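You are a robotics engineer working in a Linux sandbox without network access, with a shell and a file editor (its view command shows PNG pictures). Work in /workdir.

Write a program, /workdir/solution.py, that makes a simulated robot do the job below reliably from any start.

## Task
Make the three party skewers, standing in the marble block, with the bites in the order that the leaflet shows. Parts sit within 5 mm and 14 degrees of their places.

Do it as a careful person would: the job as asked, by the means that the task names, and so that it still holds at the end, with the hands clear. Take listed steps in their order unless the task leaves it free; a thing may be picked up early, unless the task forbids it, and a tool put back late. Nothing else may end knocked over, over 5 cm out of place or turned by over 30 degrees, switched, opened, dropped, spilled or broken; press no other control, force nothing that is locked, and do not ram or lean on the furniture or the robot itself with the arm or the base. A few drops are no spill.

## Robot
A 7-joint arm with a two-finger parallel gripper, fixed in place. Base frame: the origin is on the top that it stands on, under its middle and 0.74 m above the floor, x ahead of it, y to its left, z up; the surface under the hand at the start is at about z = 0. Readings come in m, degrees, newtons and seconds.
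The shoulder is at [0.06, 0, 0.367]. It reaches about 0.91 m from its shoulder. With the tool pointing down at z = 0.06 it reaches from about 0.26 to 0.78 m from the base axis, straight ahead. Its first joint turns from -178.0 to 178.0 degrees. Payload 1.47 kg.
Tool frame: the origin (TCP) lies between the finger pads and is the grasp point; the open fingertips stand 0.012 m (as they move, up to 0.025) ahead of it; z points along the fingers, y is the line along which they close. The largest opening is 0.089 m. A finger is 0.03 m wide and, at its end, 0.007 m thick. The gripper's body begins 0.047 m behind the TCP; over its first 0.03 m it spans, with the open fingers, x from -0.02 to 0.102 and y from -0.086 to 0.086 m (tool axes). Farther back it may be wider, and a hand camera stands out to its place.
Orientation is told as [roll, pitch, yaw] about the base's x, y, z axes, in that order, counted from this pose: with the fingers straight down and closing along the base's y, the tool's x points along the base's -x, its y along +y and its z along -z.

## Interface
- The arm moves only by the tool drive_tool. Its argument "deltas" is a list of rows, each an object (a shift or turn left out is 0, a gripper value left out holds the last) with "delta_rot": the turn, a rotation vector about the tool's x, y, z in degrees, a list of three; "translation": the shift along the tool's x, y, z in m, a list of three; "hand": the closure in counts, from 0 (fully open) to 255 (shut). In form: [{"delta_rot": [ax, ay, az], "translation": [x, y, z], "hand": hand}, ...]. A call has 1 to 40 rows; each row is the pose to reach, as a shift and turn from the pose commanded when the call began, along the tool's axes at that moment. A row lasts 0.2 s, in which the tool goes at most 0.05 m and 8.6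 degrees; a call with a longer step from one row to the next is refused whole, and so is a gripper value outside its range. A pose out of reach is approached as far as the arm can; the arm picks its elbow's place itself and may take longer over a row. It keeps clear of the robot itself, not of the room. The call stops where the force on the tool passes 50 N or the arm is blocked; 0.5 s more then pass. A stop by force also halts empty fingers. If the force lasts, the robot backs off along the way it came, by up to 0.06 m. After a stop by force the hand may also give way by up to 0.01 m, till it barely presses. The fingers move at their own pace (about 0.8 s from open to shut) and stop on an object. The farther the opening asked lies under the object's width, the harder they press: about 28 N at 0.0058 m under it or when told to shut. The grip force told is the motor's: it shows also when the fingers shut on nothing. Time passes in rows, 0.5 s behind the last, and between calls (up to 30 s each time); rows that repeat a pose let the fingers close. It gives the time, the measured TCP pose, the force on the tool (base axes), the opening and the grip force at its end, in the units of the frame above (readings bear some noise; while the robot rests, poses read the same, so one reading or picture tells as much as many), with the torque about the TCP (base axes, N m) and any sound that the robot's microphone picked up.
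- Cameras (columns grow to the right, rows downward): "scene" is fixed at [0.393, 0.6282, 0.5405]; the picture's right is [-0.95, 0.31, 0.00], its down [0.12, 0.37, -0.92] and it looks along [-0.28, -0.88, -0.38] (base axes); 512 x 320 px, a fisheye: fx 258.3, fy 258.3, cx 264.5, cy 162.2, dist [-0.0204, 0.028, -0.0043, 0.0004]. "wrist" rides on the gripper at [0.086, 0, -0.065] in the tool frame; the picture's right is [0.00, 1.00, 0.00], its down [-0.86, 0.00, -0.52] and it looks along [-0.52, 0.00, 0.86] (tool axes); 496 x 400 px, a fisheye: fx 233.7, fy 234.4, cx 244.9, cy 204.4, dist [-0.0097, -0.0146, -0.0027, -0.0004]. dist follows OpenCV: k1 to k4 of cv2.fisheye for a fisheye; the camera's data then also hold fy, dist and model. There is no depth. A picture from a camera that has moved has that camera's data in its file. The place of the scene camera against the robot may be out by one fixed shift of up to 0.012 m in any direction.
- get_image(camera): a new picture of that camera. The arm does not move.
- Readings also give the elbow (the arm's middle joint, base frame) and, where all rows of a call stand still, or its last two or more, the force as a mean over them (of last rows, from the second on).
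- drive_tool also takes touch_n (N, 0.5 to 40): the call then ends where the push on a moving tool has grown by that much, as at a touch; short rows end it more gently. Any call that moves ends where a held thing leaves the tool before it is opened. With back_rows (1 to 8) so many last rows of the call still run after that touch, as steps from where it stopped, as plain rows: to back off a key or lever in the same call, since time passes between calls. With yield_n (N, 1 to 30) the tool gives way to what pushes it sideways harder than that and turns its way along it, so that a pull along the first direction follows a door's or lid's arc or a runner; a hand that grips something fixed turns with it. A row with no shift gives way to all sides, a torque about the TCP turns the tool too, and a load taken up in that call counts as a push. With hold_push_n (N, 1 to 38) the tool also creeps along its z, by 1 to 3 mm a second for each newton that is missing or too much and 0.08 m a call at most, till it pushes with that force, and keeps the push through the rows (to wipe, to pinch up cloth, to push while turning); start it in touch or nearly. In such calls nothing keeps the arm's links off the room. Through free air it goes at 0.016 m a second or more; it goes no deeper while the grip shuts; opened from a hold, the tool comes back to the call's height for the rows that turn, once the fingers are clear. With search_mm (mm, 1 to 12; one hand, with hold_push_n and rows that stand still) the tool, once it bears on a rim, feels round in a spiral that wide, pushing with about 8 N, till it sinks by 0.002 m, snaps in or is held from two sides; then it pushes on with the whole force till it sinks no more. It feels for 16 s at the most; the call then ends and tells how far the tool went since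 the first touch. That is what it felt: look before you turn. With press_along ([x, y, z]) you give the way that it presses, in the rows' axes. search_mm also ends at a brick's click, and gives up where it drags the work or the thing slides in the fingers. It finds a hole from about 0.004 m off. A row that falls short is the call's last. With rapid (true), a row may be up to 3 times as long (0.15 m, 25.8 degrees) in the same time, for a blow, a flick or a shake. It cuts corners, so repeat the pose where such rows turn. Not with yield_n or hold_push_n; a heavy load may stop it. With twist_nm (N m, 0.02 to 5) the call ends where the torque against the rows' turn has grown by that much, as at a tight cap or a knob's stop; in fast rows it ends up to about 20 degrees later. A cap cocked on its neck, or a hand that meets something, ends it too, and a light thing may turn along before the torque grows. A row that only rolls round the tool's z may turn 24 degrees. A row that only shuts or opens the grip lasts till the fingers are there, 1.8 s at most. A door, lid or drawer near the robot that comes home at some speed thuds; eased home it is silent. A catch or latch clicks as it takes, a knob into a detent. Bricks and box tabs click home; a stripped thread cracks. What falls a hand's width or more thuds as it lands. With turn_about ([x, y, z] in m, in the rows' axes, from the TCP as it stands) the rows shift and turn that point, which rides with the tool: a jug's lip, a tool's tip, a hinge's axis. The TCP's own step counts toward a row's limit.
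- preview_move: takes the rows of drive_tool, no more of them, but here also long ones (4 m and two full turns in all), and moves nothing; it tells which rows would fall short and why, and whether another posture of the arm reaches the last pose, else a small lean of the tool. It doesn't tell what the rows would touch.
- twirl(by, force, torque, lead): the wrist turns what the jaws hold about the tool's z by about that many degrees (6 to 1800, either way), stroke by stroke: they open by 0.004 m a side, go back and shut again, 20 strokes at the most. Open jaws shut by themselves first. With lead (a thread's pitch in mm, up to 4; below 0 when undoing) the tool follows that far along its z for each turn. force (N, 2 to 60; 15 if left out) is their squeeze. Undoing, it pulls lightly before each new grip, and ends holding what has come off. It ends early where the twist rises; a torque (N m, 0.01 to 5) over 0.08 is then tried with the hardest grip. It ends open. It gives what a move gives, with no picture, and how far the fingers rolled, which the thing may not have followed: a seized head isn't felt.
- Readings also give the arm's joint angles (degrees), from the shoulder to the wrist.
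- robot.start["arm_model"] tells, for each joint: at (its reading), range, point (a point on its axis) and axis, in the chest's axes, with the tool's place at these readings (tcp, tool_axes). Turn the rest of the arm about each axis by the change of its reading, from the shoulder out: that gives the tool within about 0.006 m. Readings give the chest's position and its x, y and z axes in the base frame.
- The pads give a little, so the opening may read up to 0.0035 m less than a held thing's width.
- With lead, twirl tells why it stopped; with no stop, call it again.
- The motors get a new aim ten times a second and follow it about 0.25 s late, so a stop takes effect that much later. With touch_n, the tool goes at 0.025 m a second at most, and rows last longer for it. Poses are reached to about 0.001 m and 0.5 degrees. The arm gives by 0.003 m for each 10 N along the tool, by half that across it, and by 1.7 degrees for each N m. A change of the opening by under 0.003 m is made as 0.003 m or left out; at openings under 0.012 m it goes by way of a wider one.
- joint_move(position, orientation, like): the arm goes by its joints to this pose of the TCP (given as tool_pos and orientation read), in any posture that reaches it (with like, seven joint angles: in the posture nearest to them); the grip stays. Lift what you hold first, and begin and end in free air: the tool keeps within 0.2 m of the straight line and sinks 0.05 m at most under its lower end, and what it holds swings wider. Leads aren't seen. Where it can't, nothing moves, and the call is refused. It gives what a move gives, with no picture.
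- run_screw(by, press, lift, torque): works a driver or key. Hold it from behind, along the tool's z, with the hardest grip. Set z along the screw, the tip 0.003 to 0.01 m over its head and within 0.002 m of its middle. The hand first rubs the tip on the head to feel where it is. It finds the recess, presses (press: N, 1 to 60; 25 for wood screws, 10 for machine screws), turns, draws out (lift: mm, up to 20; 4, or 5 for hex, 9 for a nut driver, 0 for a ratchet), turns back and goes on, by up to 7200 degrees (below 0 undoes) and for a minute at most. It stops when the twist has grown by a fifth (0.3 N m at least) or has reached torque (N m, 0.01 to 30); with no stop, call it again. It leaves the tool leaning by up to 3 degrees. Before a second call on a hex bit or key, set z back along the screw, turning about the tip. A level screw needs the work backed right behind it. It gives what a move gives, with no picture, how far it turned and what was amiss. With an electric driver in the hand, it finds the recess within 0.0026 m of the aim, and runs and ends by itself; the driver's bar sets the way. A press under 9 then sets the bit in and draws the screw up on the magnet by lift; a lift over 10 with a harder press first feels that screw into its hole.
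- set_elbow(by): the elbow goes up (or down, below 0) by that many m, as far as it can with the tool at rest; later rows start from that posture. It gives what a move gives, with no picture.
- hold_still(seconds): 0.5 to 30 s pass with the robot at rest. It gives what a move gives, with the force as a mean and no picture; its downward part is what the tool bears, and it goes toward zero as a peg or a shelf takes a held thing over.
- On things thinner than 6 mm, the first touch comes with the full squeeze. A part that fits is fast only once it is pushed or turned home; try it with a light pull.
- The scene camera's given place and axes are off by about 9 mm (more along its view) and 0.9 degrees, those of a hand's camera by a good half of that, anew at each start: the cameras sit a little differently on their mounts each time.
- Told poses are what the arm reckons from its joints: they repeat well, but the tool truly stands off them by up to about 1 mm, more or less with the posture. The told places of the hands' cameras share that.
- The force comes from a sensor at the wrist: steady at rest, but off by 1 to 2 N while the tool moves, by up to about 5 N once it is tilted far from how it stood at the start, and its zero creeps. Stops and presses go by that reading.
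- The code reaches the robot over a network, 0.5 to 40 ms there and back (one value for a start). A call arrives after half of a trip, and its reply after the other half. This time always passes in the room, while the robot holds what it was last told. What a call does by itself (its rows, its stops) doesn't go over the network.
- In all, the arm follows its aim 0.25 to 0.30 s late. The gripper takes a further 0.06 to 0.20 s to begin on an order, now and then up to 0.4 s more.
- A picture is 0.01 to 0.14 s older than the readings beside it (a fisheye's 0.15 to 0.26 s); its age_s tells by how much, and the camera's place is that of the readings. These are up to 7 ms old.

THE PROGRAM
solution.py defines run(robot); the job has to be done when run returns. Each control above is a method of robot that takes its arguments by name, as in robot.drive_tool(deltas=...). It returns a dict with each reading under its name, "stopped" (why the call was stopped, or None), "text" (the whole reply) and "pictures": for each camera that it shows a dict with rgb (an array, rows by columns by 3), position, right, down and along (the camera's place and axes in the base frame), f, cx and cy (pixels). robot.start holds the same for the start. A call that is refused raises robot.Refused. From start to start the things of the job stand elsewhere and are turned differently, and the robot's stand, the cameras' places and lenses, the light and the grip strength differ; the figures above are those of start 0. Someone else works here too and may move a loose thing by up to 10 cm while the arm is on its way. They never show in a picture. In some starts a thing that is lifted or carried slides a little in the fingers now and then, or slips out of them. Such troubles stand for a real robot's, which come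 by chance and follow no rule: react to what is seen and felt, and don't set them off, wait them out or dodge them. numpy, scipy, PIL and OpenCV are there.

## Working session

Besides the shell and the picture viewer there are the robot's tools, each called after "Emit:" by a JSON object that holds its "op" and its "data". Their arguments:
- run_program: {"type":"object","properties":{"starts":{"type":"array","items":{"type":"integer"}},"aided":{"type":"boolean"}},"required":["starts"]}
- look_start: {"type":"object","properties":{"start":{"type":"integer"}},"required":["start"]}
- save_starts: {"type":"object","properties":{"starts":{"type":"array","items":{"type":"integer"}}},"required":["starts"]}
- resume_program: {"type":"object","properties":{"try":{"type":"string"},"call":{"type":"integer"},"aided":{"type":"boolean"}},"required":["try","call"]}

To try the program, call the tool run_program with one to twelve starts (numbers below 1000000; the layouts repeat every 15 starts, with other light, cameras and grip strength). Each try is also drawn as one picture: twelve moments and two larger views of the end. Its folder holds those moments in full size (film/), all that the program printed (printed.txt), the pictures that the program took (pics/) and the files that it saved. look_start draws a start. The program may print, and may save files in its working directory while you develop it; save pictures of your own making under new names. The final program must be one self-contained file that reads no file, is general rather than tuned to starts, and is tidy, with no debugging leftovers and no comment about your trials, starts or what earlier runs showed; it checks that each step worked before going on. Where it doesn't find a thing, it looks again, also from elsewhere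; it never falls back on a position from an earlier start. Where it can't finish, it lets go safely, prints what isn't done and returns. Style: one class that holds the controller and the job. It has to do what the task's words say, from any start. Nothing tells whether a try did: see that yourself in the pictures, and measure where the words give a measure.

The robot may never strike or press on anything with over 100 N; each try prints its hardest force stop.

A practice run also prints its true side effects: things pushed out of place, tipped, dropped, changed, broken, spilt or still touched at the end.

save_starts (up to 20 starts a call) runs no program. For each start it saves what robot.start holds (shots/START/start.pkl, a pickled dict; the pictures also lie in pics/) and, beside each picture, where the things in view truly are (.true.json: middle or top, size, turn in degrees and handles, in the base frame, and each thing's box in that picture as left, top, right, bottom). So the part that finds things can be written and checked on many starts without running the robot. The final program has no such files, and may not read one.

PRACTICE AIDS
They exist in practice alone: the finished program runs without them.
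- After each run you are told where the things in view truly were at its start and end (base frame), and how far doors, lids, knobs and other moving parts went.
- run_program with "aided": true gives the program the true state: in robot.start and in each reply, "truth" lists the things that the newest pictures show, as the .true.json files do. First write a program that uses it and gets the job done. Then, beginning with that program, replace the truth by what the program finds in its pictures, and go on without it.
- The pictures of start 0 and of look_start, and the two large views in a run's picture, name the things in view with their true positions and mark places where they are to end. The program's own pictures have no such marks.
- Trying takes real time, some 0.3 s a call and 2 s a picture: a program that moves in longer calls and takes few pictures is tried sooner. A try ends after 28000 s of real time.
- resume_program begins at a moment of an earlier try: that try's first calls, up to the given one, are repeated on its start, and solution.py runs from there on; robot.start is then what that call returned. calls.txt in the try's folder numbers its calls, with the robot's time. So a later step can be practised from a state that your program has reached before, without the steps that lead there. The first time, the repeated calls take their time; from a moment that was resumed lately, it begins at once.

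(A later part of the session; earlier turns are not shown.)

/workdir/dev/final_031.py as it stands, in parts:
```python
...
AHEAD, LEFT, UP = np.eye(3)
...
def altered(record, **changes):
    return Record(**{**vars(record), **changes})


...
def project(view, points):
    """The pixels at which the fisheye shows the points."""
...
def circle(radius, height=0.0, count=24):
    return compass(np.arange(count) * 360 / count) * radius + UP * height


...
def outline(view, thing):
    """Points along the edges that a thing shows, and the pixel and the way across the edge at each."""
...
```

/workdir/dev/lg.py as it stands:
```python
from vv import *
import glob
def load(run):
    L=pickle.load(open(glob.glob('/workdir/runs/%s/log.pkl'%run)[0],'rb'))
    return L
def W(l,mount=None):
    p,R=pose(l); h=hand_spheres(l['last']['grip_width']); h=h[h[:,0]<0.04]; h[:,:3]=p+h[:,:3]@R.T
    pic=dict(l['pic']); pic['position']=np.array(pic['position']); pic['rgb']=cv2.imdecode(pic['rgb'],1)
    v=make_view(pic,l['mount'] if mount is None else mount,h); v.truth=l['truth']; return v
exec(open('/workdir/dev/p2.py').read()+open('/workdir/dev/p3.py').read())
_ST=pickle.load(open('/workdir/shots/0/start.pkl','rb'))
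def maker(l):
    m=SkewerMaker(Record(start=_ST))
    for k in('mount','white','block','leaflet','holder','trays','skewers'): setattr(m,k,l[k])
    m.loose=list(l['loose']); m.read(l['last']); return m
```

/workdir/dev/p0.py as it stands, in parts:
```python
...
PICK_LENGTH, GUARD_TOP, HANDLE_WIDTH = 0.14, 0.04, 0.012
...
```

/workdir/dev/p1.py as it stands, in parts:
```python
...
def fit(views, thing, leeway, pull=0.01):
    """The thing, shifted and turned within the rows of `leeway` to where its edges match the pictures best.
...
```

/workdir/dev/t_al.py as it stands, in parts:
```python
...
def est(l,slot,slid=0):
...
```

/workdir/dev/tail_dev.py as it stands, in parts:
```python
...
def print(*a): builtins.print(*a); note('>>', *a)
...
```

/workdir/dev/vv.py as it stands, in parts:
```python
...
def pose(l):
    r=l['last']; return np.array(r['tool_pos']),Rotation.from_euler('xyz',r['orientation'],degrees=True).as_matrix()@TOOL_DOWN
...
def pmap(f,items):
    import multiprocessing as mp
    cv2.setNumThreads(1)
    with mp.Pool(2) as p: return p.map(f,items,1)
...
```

```bash
cd /workdir/dev && cp final_031.py ../solution.py && cat > t_al2.py <<'E'
from t_al import *
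ims=[]
for run,i in (('035_start314',15),('029_start224',27),('028_start222',15),('021_start211',21)):
    l=load(run)[i]; slot=[k for k in range(3) if not l['skewers'][k]][0]
    v,hole,f,dh,df,off,ways=est(l,slot); h=l['held']; p,R=pose(l)
    nominal=altered(h,centre=p+R@h.grip,frame=R@h.in_hand)
    o=np.int32(project(v,nominal.centre-UP*0.045))-[22,36]
    row=[]
    for t in (nominal,):
        im=cv2.resize(np.uint8(v.rgb[o[1]:o[1]+80,o[0]:o[0]+44,::-1]),None,fx=8,fy=8,interpolation=cv2.INTER_CUBIC)
        for th,c in ((t,(0,255,0)),(hole,(255,0,255))):
            for q in outline(v,th)[1]: cv2.circle(im,np.int32((q-o+.5)*8).tolist(),1,c,-1)
        ims.append(im)
cv2.imwrite('/tmp/z.png',np.hstack(ims))
E
python t_al2.py
```

```text
(no output)
```

View /tmp/z.png

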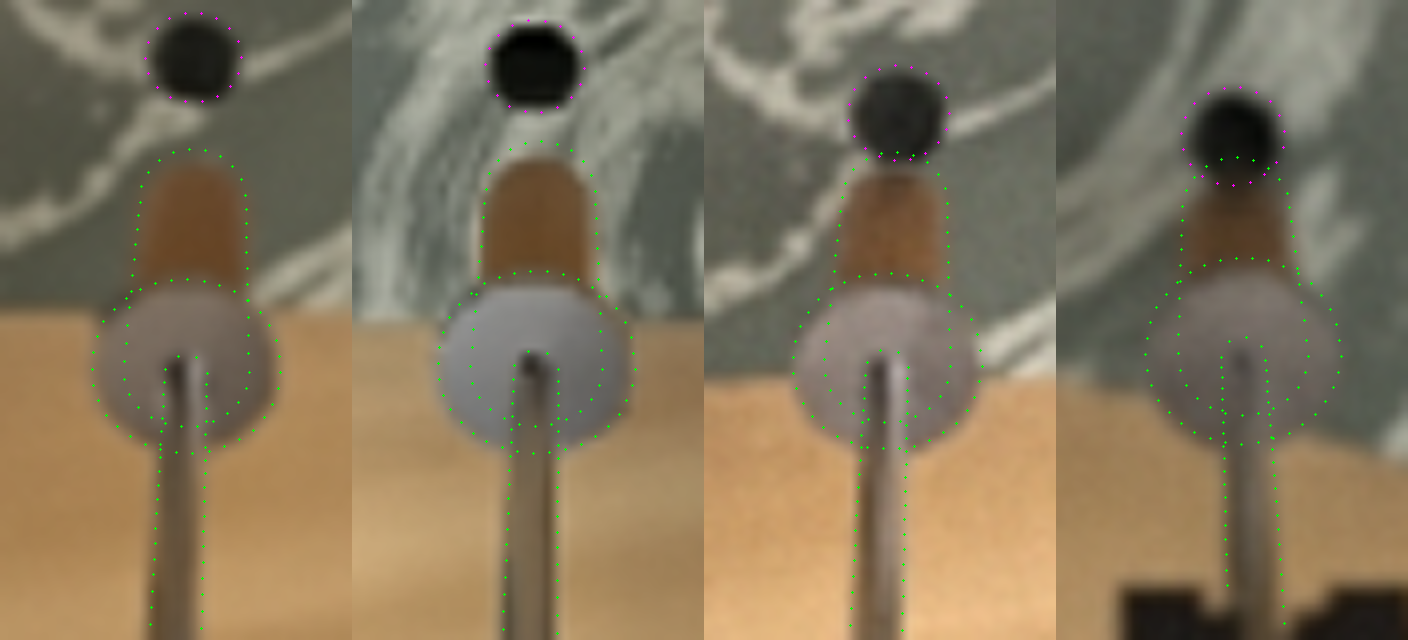

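```bash
cd /workdir/dev && cat > t_al3.py <<'E'
from lg import *
def grab(run):
    L=load(run); return [(run,i,l) for i,l in enumerate(L) if l['tag']=='place' and l['held'] and l['held'].kind=='pick' and L[i-1]['tag']!='place' and l['truth'] and abs(l['held'].tilt)<25]
runs=[d.split('/')[-2] for d in sorted(glob.glob('/workdir/runs/0[23]*/log.pkl')) if d.split('/')[-2]>'021']
if not os.path.exists('/tmp/held.pkl'): pickle.dump(sum(pmap(grab,runs),[]),open('/tmp/held.pkl','wb'))
D=pickle.load(open('/tmp/held.pkl','rb'))[::2]; VS=[W(l) for _,_,l in D]
import vv
def model(P):
    rh,bev,bh,rg,g0,g1=P; lo=-PICK_LENGTH/2
    def shape(kind,standing=False):
        return [np.vstack([circle(0.002,lo+g1),circle(0.002,0.06)]),np.vstack([circle(rg,lo+g0),circle(rg,lo+g1)]),np.vstack([circle(rh-bev,lo),circle(rh,lo+bh),circle(rh,lo+g0)])],[]
    return shape
def score(P):
    outline.__globals__['shape']=model(np.array(P)/1000); out=[]
    for (run,i,l),v in zip(D,VS):
        h=l['held']; p,R=pose(l); pick=altered(h,centre=p+R@h.grip,frame=R@h.in_hand)
        ax=np.array([R[:,1]*0.04,np.cross(R[:,1],UP)*0.02]); f=fit([v],pick,np.c_[np.cross(ax,pick.centre-p),ax],pull=0.02)
        d=(f.centre-f.frame[:,2]*0.07)-(pick.centre-pick.frame[:,2]*0.07)
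        out.append((f.support,1000*np.cross(R[:,1],UP)@d,1000*R[:,1]@d))
    A=np.array(out); A=A[A[:,0]>0.3]; return P,A[:,0].mean().round(3),np.median(A[:,1:],0).round(2),(1.48*np.median(abs(A[:,1:]-np.median(A[:,1:],0)),0)).round(2)
PS=[(6,0,0,9,38,40),(6,2,2,9,38,40),(6,2,4,9,38,40),(6,2,4,9,39.5,40),(5.7,2,4,9,39.5,40),(5.4,2,3,9,39.5,40),(5.7,2,3,9,39.5,40),(5.7,3,4,9,39.5,40),(5.7,2,4,8.7,39.5,40),(5.7,2,4,8.7,38.5,40),(5.7,2,6,8.7,39.5,40),(5.7,2,4,9,38.5,39)]
for r in pmap(score,PS): print(*r)
E
python t_al3.py
```

```text
(6, 0, 0, 9, 38, 40) 0.432 [ 1.06 -0.02] [0.82 0.71]
(6, 2, 2, 9, 38, 40) 0.436 [ 0.7  -0.08] [1.08 0.75]
(6, 2, 4, 9, 38, 40) 0.434 [ 0.49 -0.06] [1.06 0.69]
(6, 2, 4, 9, 39.5, 40) 0.44 [ 0.28 -0.11] [1.02 0.59]
(5.7, 2, 4, 9, 39.5, 40) 0.443 [ 0.07 -0.18] [0.99 0.63]
(5.4, 2, 3, 9, 39.5, 40) 0.443 [ 0.18 -0.11] [0.96 0.78]
(5.7, 2, 3, 9, 39.5, 40) 0.444 [ 0.29 -0.19] [0.91 0.7 ]
(5.7, 3, 4, 9, 39.5, 40) 0.443 [ 0.07 -0.18] [0.99 0.63]
(5.7, 2, 4, 8.7, 39.5, 40) 0.448 [ 0.03 -0.16] [1.16 0.72]
(5.7, 2, 4, 8.7, 38.5, 40) 0.448 [ 0.12 -0.12] [1.03 0.81]
(5.7, 2, 6, 8.7, 39.5, 40) 0.446 [-0.06 -0.06] [1.09 0.87]
(5.7, 2, 4, 9, 38.5, 39) 0.44 [ 0.53 -0.18] [0.92 0.76]
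```

```bash
cd /workdir; ls; ls dev; cmp solution.py dev/final_031.py && echo same; wc -l solution.py; ls runs | tail -30
```

```text
data
dev
pics
runs
shots
solution.py
start0
v
a1.py
a2.py
base.py
brief.py
cal0.npy
cal1.py
cam.py
col1.py
ds.py
e1.py
e2.py
e3.py
e4.py
ed.py
final_031.py
kin.py
lg.py
m1.py
m2.py
mk.sh
mont.py
old
p0.py
p1.py
p2.py
p3.py
pack.py
pm.py
rep.py
rep2.py
t1.py
t2.py
t3.py
t_al.py
t_al2.py
t_al3.py
t_att.py
t_bite.py
t_block.py
t_cal.py
t_chk.py
t_chk2.py
t_col.py
t_col2.py
t_det.py
t_drop0.py
t_drop1.py
t_fp.py
t_leaf0.py
t_leaf1.py
t_leaf2.py
t_map.py
t_near.py
t_near2.py
t_pg.py
t_pk.py
t_pk2.py
t_pk3.py
t_pl.py
t_plan.py
t_show.py
t_slide.py
t_slide2.py
t_tray.py
t_x.py
tail.py
tail_dev.py
tr.py
vv.py
x_cap.py
x_drop.py
x_slip.py
same
1580 solution.py
031_start301
031_start302
031_start303
031_start304
031_start305
031_start306
031_start307
031_start308
031_start309
031_start310
031_start311
032_start310
033_start11123
033_start1515
033_start2716
033_start312
033_start313
033_start314
033_start3917
033_start5118
033_start6319
033_start7520
033_start8721
033_start9922
034_start6319
035_start314
035_start6319
036_start314
037_start314
038_start6319
```

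```bash
cd /workdir; sed -n 1,520p solution.py
```

```text
"""Makes three party skewers in the marble block, with the bites in the order that the leaflet shows.

All seeing is done with the wrist camera, whose place on the hand is first measured against the block. Things are found
by their colour and measured by fitting their outlines to the edges in the pictures. The picks are stood in the block,
then the bites are threaded on layer by layer, and each is checked in a picture. What has been moved or has slipped out
of the fingers is searched for and taken up again.

Lengths are in metres and angles in degrees, in the base frame unless tool axes are named. A thing is a record with
its `kind`, its `centre` and its `frame`, a matrix whose columns are its own axes.
"""
from itertools import product
from types import SimpleNamespace as Record

import cv2
import numpy as np
from scipy.optimize import least_squares
from scipy.sparse.csgraph import dijkstra
from scipy.spatial.transform import Rotation

AHEAD, LEFT, UP = np.eye(3)
FLAT = np.array([1.0, 1.0, 0.0])
ALL_SIDES = np.arange(0, 360, 30)

# The hand, in tool axes, and the heights that it works at.
TOOL_DOWN = np.diag([-1.0, 1.0, -1.0])
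FULL_OPENING, FINGERTIP, FINGER_HALF_WIDTH, PALM = 0.0887, 0.025, 0.015, -0.047
CAMERA_IN_TOOL = np.array([0.086, 0.0, -0.065])
CAMERA_SIGHT = np.array([-0.516, 0.0, 0.857])
SURVEY_HEIGHT, HIGHEST = 0.33, 0.35

# The kit. A size is a width and a height.
TRAY_HALF = np.array([0.11, 0.14, 0.0])
TRAY_FLOOR, TRAY_RIM = 0.004, 0.011
HOLDER_HALF = np.array([0.085, 0.015, 0.0])
HOLDER_TOP, HOLDER_PITCH = 0.018, 0.06
BLOCK_HALF = np.array([0.105, 0.0375, 0.016])
BLOCK_TOP, VEIN_STEP = 0.032, 0.001
HOLE_PITCH, HOLE_RADIUS, HOLE_FLOOR = 0.0702, 0.0064, 0.008
PICK_LENGTH, GUARD_TOP, HANDLE_WIDTH = 0.14, 0.04, 0.012
PICK_TIP = HOLE_FLOOR + PICK_LENGTH
PICK_RISES = np.array([-6, 0, 6, 12, 19, 27, 35, 43, 51, 59, 66, 73, 80, 87])
SIZES = {"cheddar": (0.023, 0.020), "salami": (0.030, 0.016), "cucumber": (0.033, 0.016),
         "tomato": (0.028, 0.023), "mozzarella": (0.028, 0.022), "olive": (0.021, 0.021),
         "pick": (0.004, PICK_LENGTH)}
BORES = {"cheddar": 0.0065, "salami": 0.0075, "cucumber": 0.0075, "tomato": 0.008, "mozzarella": 0.008, "olive": 0.008}
ROUND = ("tomato", "mozzarella", "olive")

# Colours: a tray's redness and yellowness against the table, and each bite's hue, depth of colour and paleness.
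TRAY_TINT = np.array([-0.23, -0.31])
COLOURS = {"cheddar": (20, 1.65, 0.1), "salami": (3, 0.72, 0.15), "cucumber": (93, 1.0, 0.66),
           "tomato": (2, 1.35, 0.1), "mozzarella": (41, 0.5, 1.35), "olive": (68, 0.28, 0.15)}
CUCUMBER_RIND = (100, 0.08, 0.04)

# The leaflet, its drawing of the finished block, and the inks of the bites there as parts of the paper's white.
LEAFLET_HALF = np.array([0.21, 0.15, 0.0])
LEAFLET_SLOPE = 60.5
DRAWN_SCALE, DRAWN_SLANT = 0.4, 0.1
PRINTED = {"cheddar": (0.63, 0.36, 0.18), "salami": (0.38, 0.18, 0.17), "cucumber": (0.22, 0.26, 0.18),
           "tomato": (0.6, 0.19, 0.17), "mozzarella": (0.74, 0.72, 0.67), "olive": (0.37, 0.35, 0.19)}
ORDERS = list(product(PRINTED, repeat=4))

# The opening to ask for, so that a thing is held and not dented.
SQUEEZES = {"cheddar": 0.0205, "salami": 0.0267, "cucumber": 0.0292, "tomato": 0.0229, "mozzarella": 0.0227,
            "olive": 0.0169, "pick": 0.0}

# Ways to hold a thing: how far off its middle (across the fingers, along its axis), how much wider the fingers open,
# how far they reach below it, and what the planner charges for it. The tilts of a thing in the hand have charges too,
# and so has the detour of setting it down to take it afresh.
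GRASP_LEANS = (30, 0, 38, 10, 20, -10, -20, -30, -38, 50, -50, 60)
BITE_HOLDS = [Record(across=across, along=0, play=play, dip=dip, cost=cost) for across, play, dip, cost in (
    (None, 0.014, 0.02, 0), (0, 0.009, 0.02, 9), (0.007, 0.008, 0.02, 12), (-0.007, 0.008, 0.02, 12),
    (0.011, 0.006, 0.02, 20), (-0.011, 0.006, 0.02, 20), (None, 0.006, 0.009, 20), (0, 0.006, 0.003, 22))]
PICK_HOLDS = [Record(across=0, along=along, play=play, dip=dip, cost=cost) for along, play, dip, cost in (
    (0.042, 0.02, 0.02, 0), (0.008, 0.02, 0.02, 5), (0.042, 0.011, 0.02, 12), (0.025, 0.011, 0.02, 12),
    (-0.005, 0.016, 0.02, 12), (0.042, 0.011, 0.006, 18), (0.02, 0.011, 0.006, 20), (-0.054, 0.012, 0.02, 0),
    (-0.048, 0.008, 0.003, 8))]
BITE_TILTS = {-60: 14, -38: 6, -30: 4, -20: 5, -10: 7, 0: 7, 10: 6, 20: 3, 30: 0, 38: 1, 50: 5, 60: 7, 78: 12}
PICK_TILTS = {-60: 14, -35: 6, -20: 3, -10: 1.5, 0: 0, 10: 0.5, 20: 1.5, 30: 2.5, 60: 7, 90: 14}
DETOUR = 30

# The steps by which a hole or a tip is felt for, and how often a thing is tried.
PROBES = [(0, 0), (1, 0), (-1, 0), (0, 1), (0, -1), (1, 1), (-1, -1), (1, -1), (-1, 1), (2, 0), (-2, 0)]
ATTEMPTS = 12


# Geometry

def altered(record, **changes):
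    return Record(**{**vars(record), **changes})


def turn(axis, degrees):
    """The rotation about a unit axis, for one angle or many."""
    cross = np.cross(np.eye(3), axis)
    angle = np.radians(degrees)[..., None, None]
    return np.eye(3) + np.sin(angle) * cross + (1 - np.cos(angle)) * (cross @ cross)


def compass(heading):
    return turn(UP, heading) @ AHEAD


def heading_of(vector):
    return np.degrees(np.arctan2(vector[..., 1], vector[..., 0]))


def wrap(degrees, period=360.0):
    return (degrees + period / 2) % period - period / 2


def fan(heading, *spreads):
    """A heading, and those that lie the given angles to either side of it."""
    return heading + np.r_[0, np.outer(spreads, [-1, 1]).ravel()]


def length(vector):
    return np.linalg.norm(vector, axis=-1)


def attitude(heading, tilt):
    """Tool axes with the camera's side facing `heading` and raised by `tilt`."""
    return turn(UP, np.add(heading, 180.0)) @ TOOL_DOWN @ turn(LEFT, tilt)


def leaning(axis):
    """The axes of a thing whose own z lies along `axis` and whose y is level."""
    return turn(UP, heading_of(axis)) @ turn(LEFT, np.degrees(np.arccos(np.clip(axis[..., 2], -1, 1))))


def upright(thing):
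    return thing.frame[2, 2] > 0.985


def seating(thing, axes):
    """By how much a thing's axis leans along the fingers' faces, and how far it is twisted out of them, in degrees."""
    axis = axes.T @ thing.frame[:, 2]
    if thing.kind != "pick" and axis[2] > 0:
        axis = -axis
    twist = np.degrees(np.arcsin(min(abs(axis[1]), 1)))
    if thing.kind == "cheddar" and upright(thing):
        twist = abs(wrap(heading_of(axes[:, 1]) - heading_of(thing.frame[:, 1]), 90))
    return round(np.degrees(np.arctan2(axis[0], -axis[2]))), twist


def box(centre, half, axes=np.eye(3)):
    return np.asarray(centre, float), np.asarray(half, float), axes


def block_at(centre, frame):
    return Record(kind="block", centre=centre * FLAT, frame=frame)


def bounds(thing):
    width, height = SIZES[thing.kind]
    return box(thing.centre, np.maximum([width / 2, width / 2, height / 2], 0.006), thing.frame)


def distance_from(boxes, points):
    """How far each point lies outside the nearest box; negative inside."""
    least = np.full(points.shape[:-1], np.inf)
    for centre, half, axes in boxes:
        beyond = np.abs((points - centre) @ axes) - half
        least = np.minimum(least, length(np.maximum(beyond, 0)) + np.minimum(beyond.max(-1), 0))
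    return least


def floor_height(floors, points):
    """How high the top lies that a thing at each of these points would rest on."""
    tops = [floor[1][2] * (distance_from([floor], points * FLAT) <= 0) for floor in floors]
    return np.max([np.zeros(points.shape[:-1])] + tops, 0)


def hand_spheres(opening):
    """Spheres (x, y, z, radius) that cover the hand and wrist, in tool axes."""
    side = [(x, opening / 2 + 0.004, z, 0.0045) for x in (-0.011, 0, 0.011) for z in (0.021, 0.011)]
    side += [(x, opening / 2 + 0.008, z, 0.008) for x in (-0.008, 0.008) for z in (-0.001, -0.015)]
    side += [(x, opening / 2 + 0.022, z, 0.011) for x in (-0.005, 0.005) for z in (-0.025, -0.04)]
    side += [(x, y, -0.06, 0.013) for x in (-0.01, 0.01) for y in (0.008, 0.024, 0.04)]
    side += [(0, opening / 2 + 0.033, -0.06, 0.01), (0, 0.027, -0.085, 0.029), (0, 0.018, -0.115, 0.035),
             (-0.046, 0.012, -0.092, 0.017), (-0.046, 0.012, -0.114, 0.017)]
    middle = [(0, 0, -0.085, 0.029), (0.05, 0, -0.118, 0.009), (0.067, 0, -0.104, 0.009), (0.089, 0, -0.081, 0.023)]
    middle += [(0, 0, z, 0.044) for z in (-0.15, -0.19, -0.23, -0.255)]
    return np.array(side + [(x, -y, z, r) for x, y, z, r in side] + middle)


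# Pictures

def project(view, points):
    """The pixels at which the fisheye shows the points."""
    local = (points - view.eye) @ view.axes
    radius = length(local[..., :2]) + 1e-9
    angle = np.arctan2(radius, local[..., 2])
    bent = angle * np.polyval(view.lens, np.minimum(angle, 1.3) ** 2)
    return local[..., :2] * (bent / radius)[..., None] * view.focus + view.middle


def mounted(view, mount):
    """The view with its camera shifted and turned, in the camera's own axes."""
    spin = Rotation.from_rotvec(mount[3:]).as_matrix()
    return altered(view, eye=view.eye + view.axes @ mount[:3], axes=view.axes @ spin)


def make_view(picture, mount, hand):
    """A picture with its camera's place, put right by `mount`, and a mask of what the spheres of `hand` leave free."""
    told = Rotation.from_matrix(np.array([picture["right"], picture["down"], picture["along"]]).T)
    view = Record(eye=np.array(picture["position"]), axes=told.as_matrix(), rgb=np.float32(picture["rgb"]),
                  focus=np.array([picture["f"], picture["fy"]]), middle=np.array([picture["cx"], picture["cy"]]),
                  lens=[*picture["dist"][::-1], 1])
    view = mounted(view, mount)
    height, width = view.rgb.shape[:2]
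    view.free = np.zeros((height, width), np.float32)
    cv2.circle(view.free, (width // 2, height // 2), width // 2 - 10, 1, -1)
    view.free[height * 7 // 8:] = 0
    for pixel, sphere in zip(project(view, hand[:, :3]), hand):
        radius = 2 + view.focus[0] * sphere[3] / length(sphere[:3] - view.eye)
        cv2.circle(view.free, np.int32(pixel).tolist(), int(radius), 0, -1)
    view.edges = [edge_map(view.rgb, blur) for blur in (1.3, 0.5)]
    return view


def edge_map(rgb, blur):
    """Products of the picture's slopes, at twice its size, from which the contrast across any line follows."""
    grey = rgb.mean(2)
    vivid = cv2.resize(2 * rgb - grey[..., None], None, fx=2, fy=2, interpolation=cv2.INTER_CUBIC)
    vivid = cv2.GaussianBlur(vivid, (0, 0), 2 * blur)
    right, down = (cv2.Scharr(vivid, -1, dx, 1 - dx) * (0.5 + blur) / 16 for dx in (1, 0))
    light = cv2.resize(cv2.GaussianBlur(grey, (0, 0), 4), None, fx=2, fy=2) + 30
    return np.dstack([(right ** 2).sum(2), (down ** 2).sum(2), (right * down).sum(2)]) / light[..., None] ** 2


def sample(image, pixels):
    flat = np.float32(pixels).reshape(-1, pixels.shape[-2], 2)
    return cv2.remap(image, flat, None, cv2.INTER_LINEAR).reshape(pixels.shape[:-1] + image.shape[2:])


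def mean_over(image, region):
    """For each pixel, the image's mean over a region round it."""
    return cv2.filter2D(image, -1, np.float32(region / region.sum()), borderType=cv2.BORDER_CONSTANT)


def tint(rgb):
    """Redness, yellowness and brightness on scales that the light only shifts."""
    red, green, blue = np.moveaxis(np.log(rgb + 4), -1, 0)
    return np.stack([red - green, green - blue, green], -1)


def patch(centre, axes, half, step):
    """A grid of points on the plane of the first two axes."""
    across, along = (np.arange(-round(h / step), round(h / step) + 1) * step for h in half)
    return centre + across[None, :, None] * axes[:, 0] + along[:, None, None] * axes[:, 1]


# Outlines

def circle(radius, height=0.0, count=24):
    return compass(np.arange(count) * 360 / count) * radius + UP * height


def shape(kind, standing=False):
    """The convex parts of a thing as points, and its sharp rims with the way each faces, in its own axes."""
    corners = np.array([[1, 1, 0], [-1, 1, 0], [-1, -1, 0], [1, -1, 0]])
    if kind == "block":
        top = corners * BLOCK_HALF + UP * BLOCK_TOP
        holes = [(circle(HOLE_RADIUS, BLOCK_TOP) + AHEAD * HOLE_PITCH * slot, UP) for slot in (-1, 0, 1)]
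        return [np.vstack([top, top * FLAT])], [(top, UP)] + holes
    if kind == "tray":
        return [corners * TRAY_HALF + UP * TRAY_RIM], []
    if kind == "holder":
        top = corners * HOLDER_HALF + UP * HOLDER_TOP
        return [np.vstack([top, top * FLAT + UP * TRAY_FLOOR])], [(top, UP)]
    if kind == "leaflet":
        return [(corners + LEFT) * LEAFLET_HALF @ turn(AHEAD, LEAFLET_SLOPE).T], []
    if kind == "pick":
        guard, sunk = GUARD_TOP - PICK_LENGTH / 2, (HOLDER_TOP - TRAY_FLOOR) * standing
        parts = [(0.002, guard, 0.06), (0.009, guard - 0.002, guard), (0.006, sunk - PICK_LENGTH / 2, guard)]
        return [np.vstack([circle(radius, low), circle(radius, high)]) for radius, low, high in parts], []
    radius, half = np.array(SIZES[kind]) / 2
    if kind in ROUND:
        levels = np.sin(np.linspace(-1.1, 1.1, 9))
        rings = [circle(radius * np.sqrt(1 - level ** 2), half * level / levels[-1]) for level in levels]
    else:
        rings = [(corners * radius if kind == "cheddar" else circle(radius)) + UP * z for z in (-half, half)]
    bore = BORES[kind] / 2
    rims = [(circle(bore, half), UP), (circle(bore, -half), -UP)]
    return [np.vstack(rings)], rims + ([] if kind in ROUND else [(rings[0], -UP), (rings[1], UP)])


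def outline(view, thing):
    """Points along the edges that a thing shows, and the pixel and the way across the edge at each."""
    parts, rims = shape(thing.kind, upright(thing))
    loops = []
    for part in parts:
        points = thing.centre + part @ thing.frame.T
        local = (points - view.eye) @ view.axes
        hull = cv2.convexHull(np.float32(local[:, :2] / np.maximum(local[:, 2:], 0.01)), returnPoints=False)
        loops.append(points[hull[:, 0]])
    for rim, facing in rims:
        points = thing.centre + rim @ thing.frame.T
        sight = view.eye - points.mean(0)
        if sight @ thing.frame @ facing > 0.15 * length(sight):
            loops.append(points)
    points, ahead = [], []
    for loop in loops:
        loop = np.vstack([loop, loop[:1]])
        run = np.r_[0, np.cumsum(length(np.diff(project(view, loop), axis=0)))]
        stations = np.linspace(0, run[-1], int(np.clip(run[-1] / 2, 12, 90)), endpoint=False)
        for found, shift in ((points, 0), (ahead, 0.2)):
            found.append(np.stack([np.interp(stations + shift, run, column) for column in loop.T], 1))
    points = np.vstack(points)
    pixels = project(view, points)
    across = (project(view, np.vstack(ahead)) - pixels) @ [[0, 1], [-1, 0]]
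    shown = sample(view.free, pixels) > 0.5
    return points[shown], pixels[shown], (across / (length(across)[:, None] + 1e-9))[shown]


def clarity(edges, pixels, across):
    """From 0 to 1, how clear an edge runs through each pixel at right angles to `across`."""
    xx, yy, xy = np.moveaxis(sample(edges, 2 * pixels + 0.5), -1, 0)
    cos, sin = np.moveaxis(np.float32(across), -1, 0)
    power = np.abs(xx * cos ** 2 + yy * sin ** 2 + 2 * xy * cos * sin)
    contrast = np.maximum(np.sqrt(power) - 1.5 * np.sqrt(np.abs(xx + yy - power)) - 0.01, 0)
    return contrast / (contrast + 0.06)


def fit(views, thing, leeway, pull=0.01):
    """The thing, shifted and turned within the rows of `leeway` to where its edges match the pictures best.

    Its `support` tells, from 0 to 1, how much of its outline the pictures show there.
    """
    random, leeway = np.random.default_rng(0), np.array(leeway)
    found = altered(thing, support=0.0)
    leaders = np.zeros((1, len(leeway)))
    for spread, count, sharp, kept in ((1, 2500, 0, 10), (0.2, 800, 0, 3), (0.1, 500, 1, 1), (0.03, 300, 1, 1)):
        tries = np.resize(leaders, (count, len(leeway))) + spread * random.uniform(-1, 1, (count, len(leeway)))
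        marks = []
        for view in views:
            points, pixels, across = outline(view, found)
            if len(points) > 10:
                nudges = leeway[:, None, :3] + np.cross(leeway[:, None, 3:], points - found.centre)
                effect = 100 * (project(view, points + 0.01 * nudges) - pixels)
                marks.append(clarity(view.edges[sharp], pixels + np.tensordot(tries - leaders[0], effect, 1), across))
        if not marks:
            break
        support = np.hstack(marks).mean(1)
        ranks = np.argsort(pull * (tries ** 2).sum(1) - support)
        leaders, found.support = tries[ranks[:kept]], support[ranks[0]]
        found.centre = thing.centre + leaders[0] @ leeway[:, :3]
        found.frame = Rotation.from_rotvec(leaders[0] @ leeway[:, 3:]).as_matrix() @ thing.frame
    return found


def fit_twice(views, thing, coarse, fine):
    return fit(views, fit(views, thing, coarse), fine)


def on_table(reach, swing=0.0, rise=0.0):
    """Leeway for a thing that may have been shifted over the table and turned on it."""
    rows = np.diag([reach, reach, rise, 0, 0, np.radians(swing)])
    return rows[rows.any(1)]


def any_way(thing, reach):
    """Leeway for a thing that may have been shifted and tilted in any direction."""
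    tilts = thing.frame.T[:2] * reach / (0.07 if thing.kind == "pick" else 0.02)
    return np.block([[np.eye(3) * reach, np.zeros((3, 3))], [np.zeros((2, 3)), tilts]])


def leeway_of(thing, reach):
    return on_table(reach, 10 if thing.kind == "cheddar" else 0) if upright(thing) else any_way(thing, reach)


# Finding things

def find_block(view, around, reach):
    """The marble block: an oblong that is paler in colour than the table along both its sides."""
    step, guesses = 0.003, []
    grid = patch(around * FLAT + UP * BLOCK_TOP, np.eye(3), (reach + 0.11,) * 2, step)
    pixels = project(view, grid)
    free, colour = sample(view.free, pixels), tint(sample(view.rgb, pixels))
    warmth = colour[..., :2].sum(2)
    veins = np.minimum(np.abs(colour[..., 2] - cv2.blur(colour[..., 2], (5, 5))), 0.1)
    offsets = patch(np.zeros(3), np.eye(3), (0.13, 0.13), step)
    for heading in range(0, 180, 5):
        along, across, _ = np.moveaxis(offsets @ turn(UP, heading), -1, 0)
        means = []
        for image, region in ((warmth, (np.abs(along) < 0.1) & (np.abs(across) < 0.034)),
                              (warmth, (np.abs(along) < 0.09) & (np.abs(across - 0.06) < 0.018)),
                              (warmth, (np.abs(along) < 0.09) & (np.abs(across + 0.06) < 0.018)),
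                              (veins, (np.abs(along) < 0.1) & (np.abs(across) < 0.034))):
            seen = mean_over(free, region)
            means.append(np.where(seen > 0.5, mean_over(free * image, region) / (seen + 1e-6), np.nan))
        score = np.nan_to_num(np.minimum(means[1], means[2]) - means[0] + 2 * means[3], nan=-1)
        guesses.append((score.max(), heading, grid.reshape(-1, 3)[score.argmax()] * FLAT))
    _, heading, centre = max(guesses, key=lambda guess: guess[0])
    return fit_twice([view], block_at(centre, turn(UP, heading)), on_table(0.03, 5), on_table(0.008, 3, 0.012))


def veins_of(view, block, margin=0.0):
    """The fine pattern of light and dark on the block's top and a margin round it."""
    top = patch(block.centre * FLAT + UP * BLOCK_TOP, block.frame, BLOCK_HALF[:2] + margin, VEIN_STEP)
    pixels = project(view, top)
    light = tint(sample(view.rgb, pixels))[..., 2]
    detail = cv2.GaussianBlur(light, (0, 0), 1) - cv2.GaussianBlur(light, (0, 0), 4)
    return np.tanh(12 * detail) * sample(view.free, pixels)


def match_block(view, block, veins, reach, swing):
    """The block, shifted and turned to where the picture shows its known veins best."""
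    guesses = []
    for frame in turn(UP, np.arange(-swing, swing + 1, 2)) @ block.frame:
        scores = cv2.matchTemplate(veins_of(view, altered(block, frame=frame), reach), veins, cv2.TM_CCORR_NORMED)
        down, right = (np.unravel_index(scores.argmax(), scores.shape) - (np.array(scores.shape) - 1) / 2) * VEIN_STEP
        centre = block.centre + frame @ [right, down, 0]
        guesses.append(altered(block, centre=centre, frame=frame, likeness=scores.max()))
    return max(guesses, key=lambda guess: guess.likeness)


def solve_mount(views, sightings):
    """The camera's true place on the hand and the block's on the table, and how many pixels each sighting is off."""
    marks = patch(UP * BLOCK_TOP, np.eye(3), (0.09, 0.03), 0.03).reshape(-1, 3)[::2]
    seen = np.array([project(view, block.centre + marks @ block.frame.T) for view, block in zip(views, sightings)])

    def misses(guess):
        points = guess[6:9] * FLAT + marks @ turn(UP, guess[8]).T
        return np.array([project(mounted(view, guess[:6]), points) for view in views]) - seen

    middling = sightings[len(sightings) // 2]
    guess = np.r_[np.zeros(6), middling.centre[:2], heading_of(middling.frame[:, 0])]
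    for scale in (8, 1):
        guess = least_squares(lambda x: np.r_[misses(x).ravel(), x[:3] / 0.02, x[3:6] / 0.04], guess,
                              loss="cauchy", f_scale=scale, x_scale="jac").x
    return guess[:6], block_at(guess[6:9], turn(UP, guess[8])), length(misses(guess)).mean(1)


def read_recipe(view, leaflet):
    """How badly each order of four bites fits each skewer in the leaflet's drawing of the finished block."""
    step, face = 0.0005, leaflet.frame @ turn(AHEAD, LEAFLET_SLOPE)
    pixels = project(view, patch(leaflet.centre + face @ (LEAFLET_HALF * LEFT), face, LEAFLET_HALF[:2], step))
    free, ink = sample(view.free, pixels), sample(view.rgb, pixels)
    ink /= cv2.blur(cv2.morphologyEx(cv2.blur(ink, (9, 9)), cv2.MORPH_CLOSE, np.ones((101, 101))), (41, 41)) + 1
    right, up, _ = np.moveaxis(patch(np.zeros(3), np.eye(3), (0.05, 0.05), step), -1, 0)
    up = up + DRAWN_SLANT * right
    drawn = (np.abs(right) < 0.044) & (np.abs(up) < 0.011)
    around = (np.abs(right) < 0.05) & (np.abs(up) < 0.016) & ~drawn
    pitch = DRAWN_SCALE * HOLE_PITCH
    stacks = (np.abs(wrap(right, pitch)) < 0.004) & (np.abs(right) < 0.04) & (np.abs(up - 0.027) < 0.015)
    dark, vivid = np.clip(1 - ink.max(2), 0, 0.7), np.ptp(ink, axis=2)
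    means = [mean_over(image * free, region)
             for image, region in ((dark, drawn), (dark, around), (vivid, stacks), (1, stacks | drawn))]
    score = (means[0] - means[1] + means[2]) * (means[3] > 0.99)
    row, column = np.unravel_index(score.argmax(), score.shape)
    heights = DRAWN_SCALE * np.array([[SIZES[kind][1] for kind in order] for order in ORDERS]) + 0.0004
    levels = (heights.cumsum(1)[..., None] - heights[..., None] * [0.35, 0.5, 0.65]).reshape(len(ORDERS), -1)
    printed = np.repeat([[PRINTED[kind] for kind in order] for order in ORDERS], 3, 1)
    ink, costs = cv2.blur(ink, (11, 1)), []
    for offset in (-pitch, 0, pitch):
        rows = row + (0.0112 + levels - DRAWN_SLANT * offset) / step + np.arange(-2, 3)[:, None, None]
        seen = sample(ink, np.stack([np.full_like(rows, column + offset / step), rows], -1))
        costs.append(length(np.sqrt(seen) - np.sqrt(printed)).mean(2).min(0))
    return np.array(costs) if score.max() > 0.55 else None


def best_recipe(costs):
    """The three orders that fit best and use every kind of bite twice, and by how much they beat the next."""
    fits = []
    for picks in product(*costs.argsort(1)[:, :25]):
        orders = [ORDERS[k] for k in picks]
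        if sorted(sum(orders, ())) == sorted(2 * list(PRINTED)):
            fits.append((costs[range(3), picks].sum(), orders))
    fits = sorted(fits) + [(costs.min(1).sum() + 0.1, None)] * 2
    return fits[0][1], fits[1][0] - fits[0][0]


def find_trays(view, block):
    """The trays near the block, oblongs bluer than the table round it, and their colour, which serves as white."""
    step, trays = 0.006, []
    grid = patch(block.centre + UP * TRAY_RIM, np.eye(3), (0.55, 0.55), step)
    pixels = project(view, grid)
    free, colour = sample(view.free, pixels), tint(sample(view.rgb, pixels))
    beside = (np.abs((grid - block.centre) @ block.frame) < BLOCK_HALF + [0.03, 0.08, 1]).all(2)
    colour -= np.median(colour[beside & (free > 0.5)], 0)
    blue = free * (np.clip(2.2 - length(colour[..., :2] - TRAY_TINT) / 0.1, 0, 1) * (colour[..., 2] > -0.5) - 0.4)
    offsets, scores = patch(np.zeros(3), np.eye(3), (0.21, 0.21), step), []
    for heading in range(0, 180, 6):
        beyond = (np.abs(offsets @ turn(UP, heading)) - TRAY_HALF)[..., :2].max(2)
        inside, ring = beyond < 0, (beyond > 0) & (beyond < 0.025)
        scores.append(mean_over(blue, inside) - mean_over(blue, ring))
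    scores = np.array(scores)
    for _ in range(2):
        heading, row, column = np.unravel_index(scores.argmax(), scores.shape)
        tray = Record(kind="tray", centre=grid[row, column] - UP * TRAY_RIM, frame=turn(UP, 6 * heading))
        tray = fit_twice([view], tray, on_table(0.02, 5), on_table(0.006, 2, 0.008))
        inner = project(view, patch(tray.centre, tray.frame, TRAY_HALF[:2] * 0.9, 0.01))
        shown = sample(view.free, inner) > 0.5
        if scores.max() > 0.35 and tray.support > 0.45 and shown.mean() > 0.65:
            tray.centre, tray.colour = tray.centre * FLAT, np.median(tint(sample(view.rgb, inner))[shown], 0)
            trays.append(tray)
        scores[:, length(grid - grid[row, column]) < 0.25] = -1
    return trays


def colour_misfit(view, centre, white):
    """For each kind of bite, how unlike it the spot round `centre` is in hue, depth of colour and paleness."""
    spot = project(view, centre + np.vstack([circle(radius) for radius in (0.005, 0.007, 0.009)]))
    ring = project(view, centre + circle(0.028))
    light = np.median(sample(view.rgb, ring)[:, 1]) + 4
    red, green, blue = ((sample(view.rgb, spot) + 4) / light / np.exp([white[0], 0, -white[1]])).T ** 2.2
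    chroma = np.array([np.percentile(red - green, 65), np.percentile(green - blue, 65)])
    seen = np.array([heading_of(chroma), np.log(length(chroma) + 0.01), np.median(blue)])
    misfits = {kind: length((seen - [hue, np.log(depth), pale]) / [8, 0.3, 0.25])
               for kind, (hue, depth, pale) in COLOURS.items()}
    hue, depth, pale = CUCUMBER_RIND
    misfits["cucumber"] = min(misfits["cucumber"], length((seen - [hue, np.log(depth), pale]) / [16, 0.4, 0.06]))
    return misfits


def find_spots(view, reach):
    """Places on the table where something of a bite's size differs in colour from all that is round it."""
    step, sight = 0.002, view.axes[:, 2]
    grid = patch(view.eye + sight * (0.016 - view.eye[2]) / sight[2], np.eye(3), (reach, reach), step)
```

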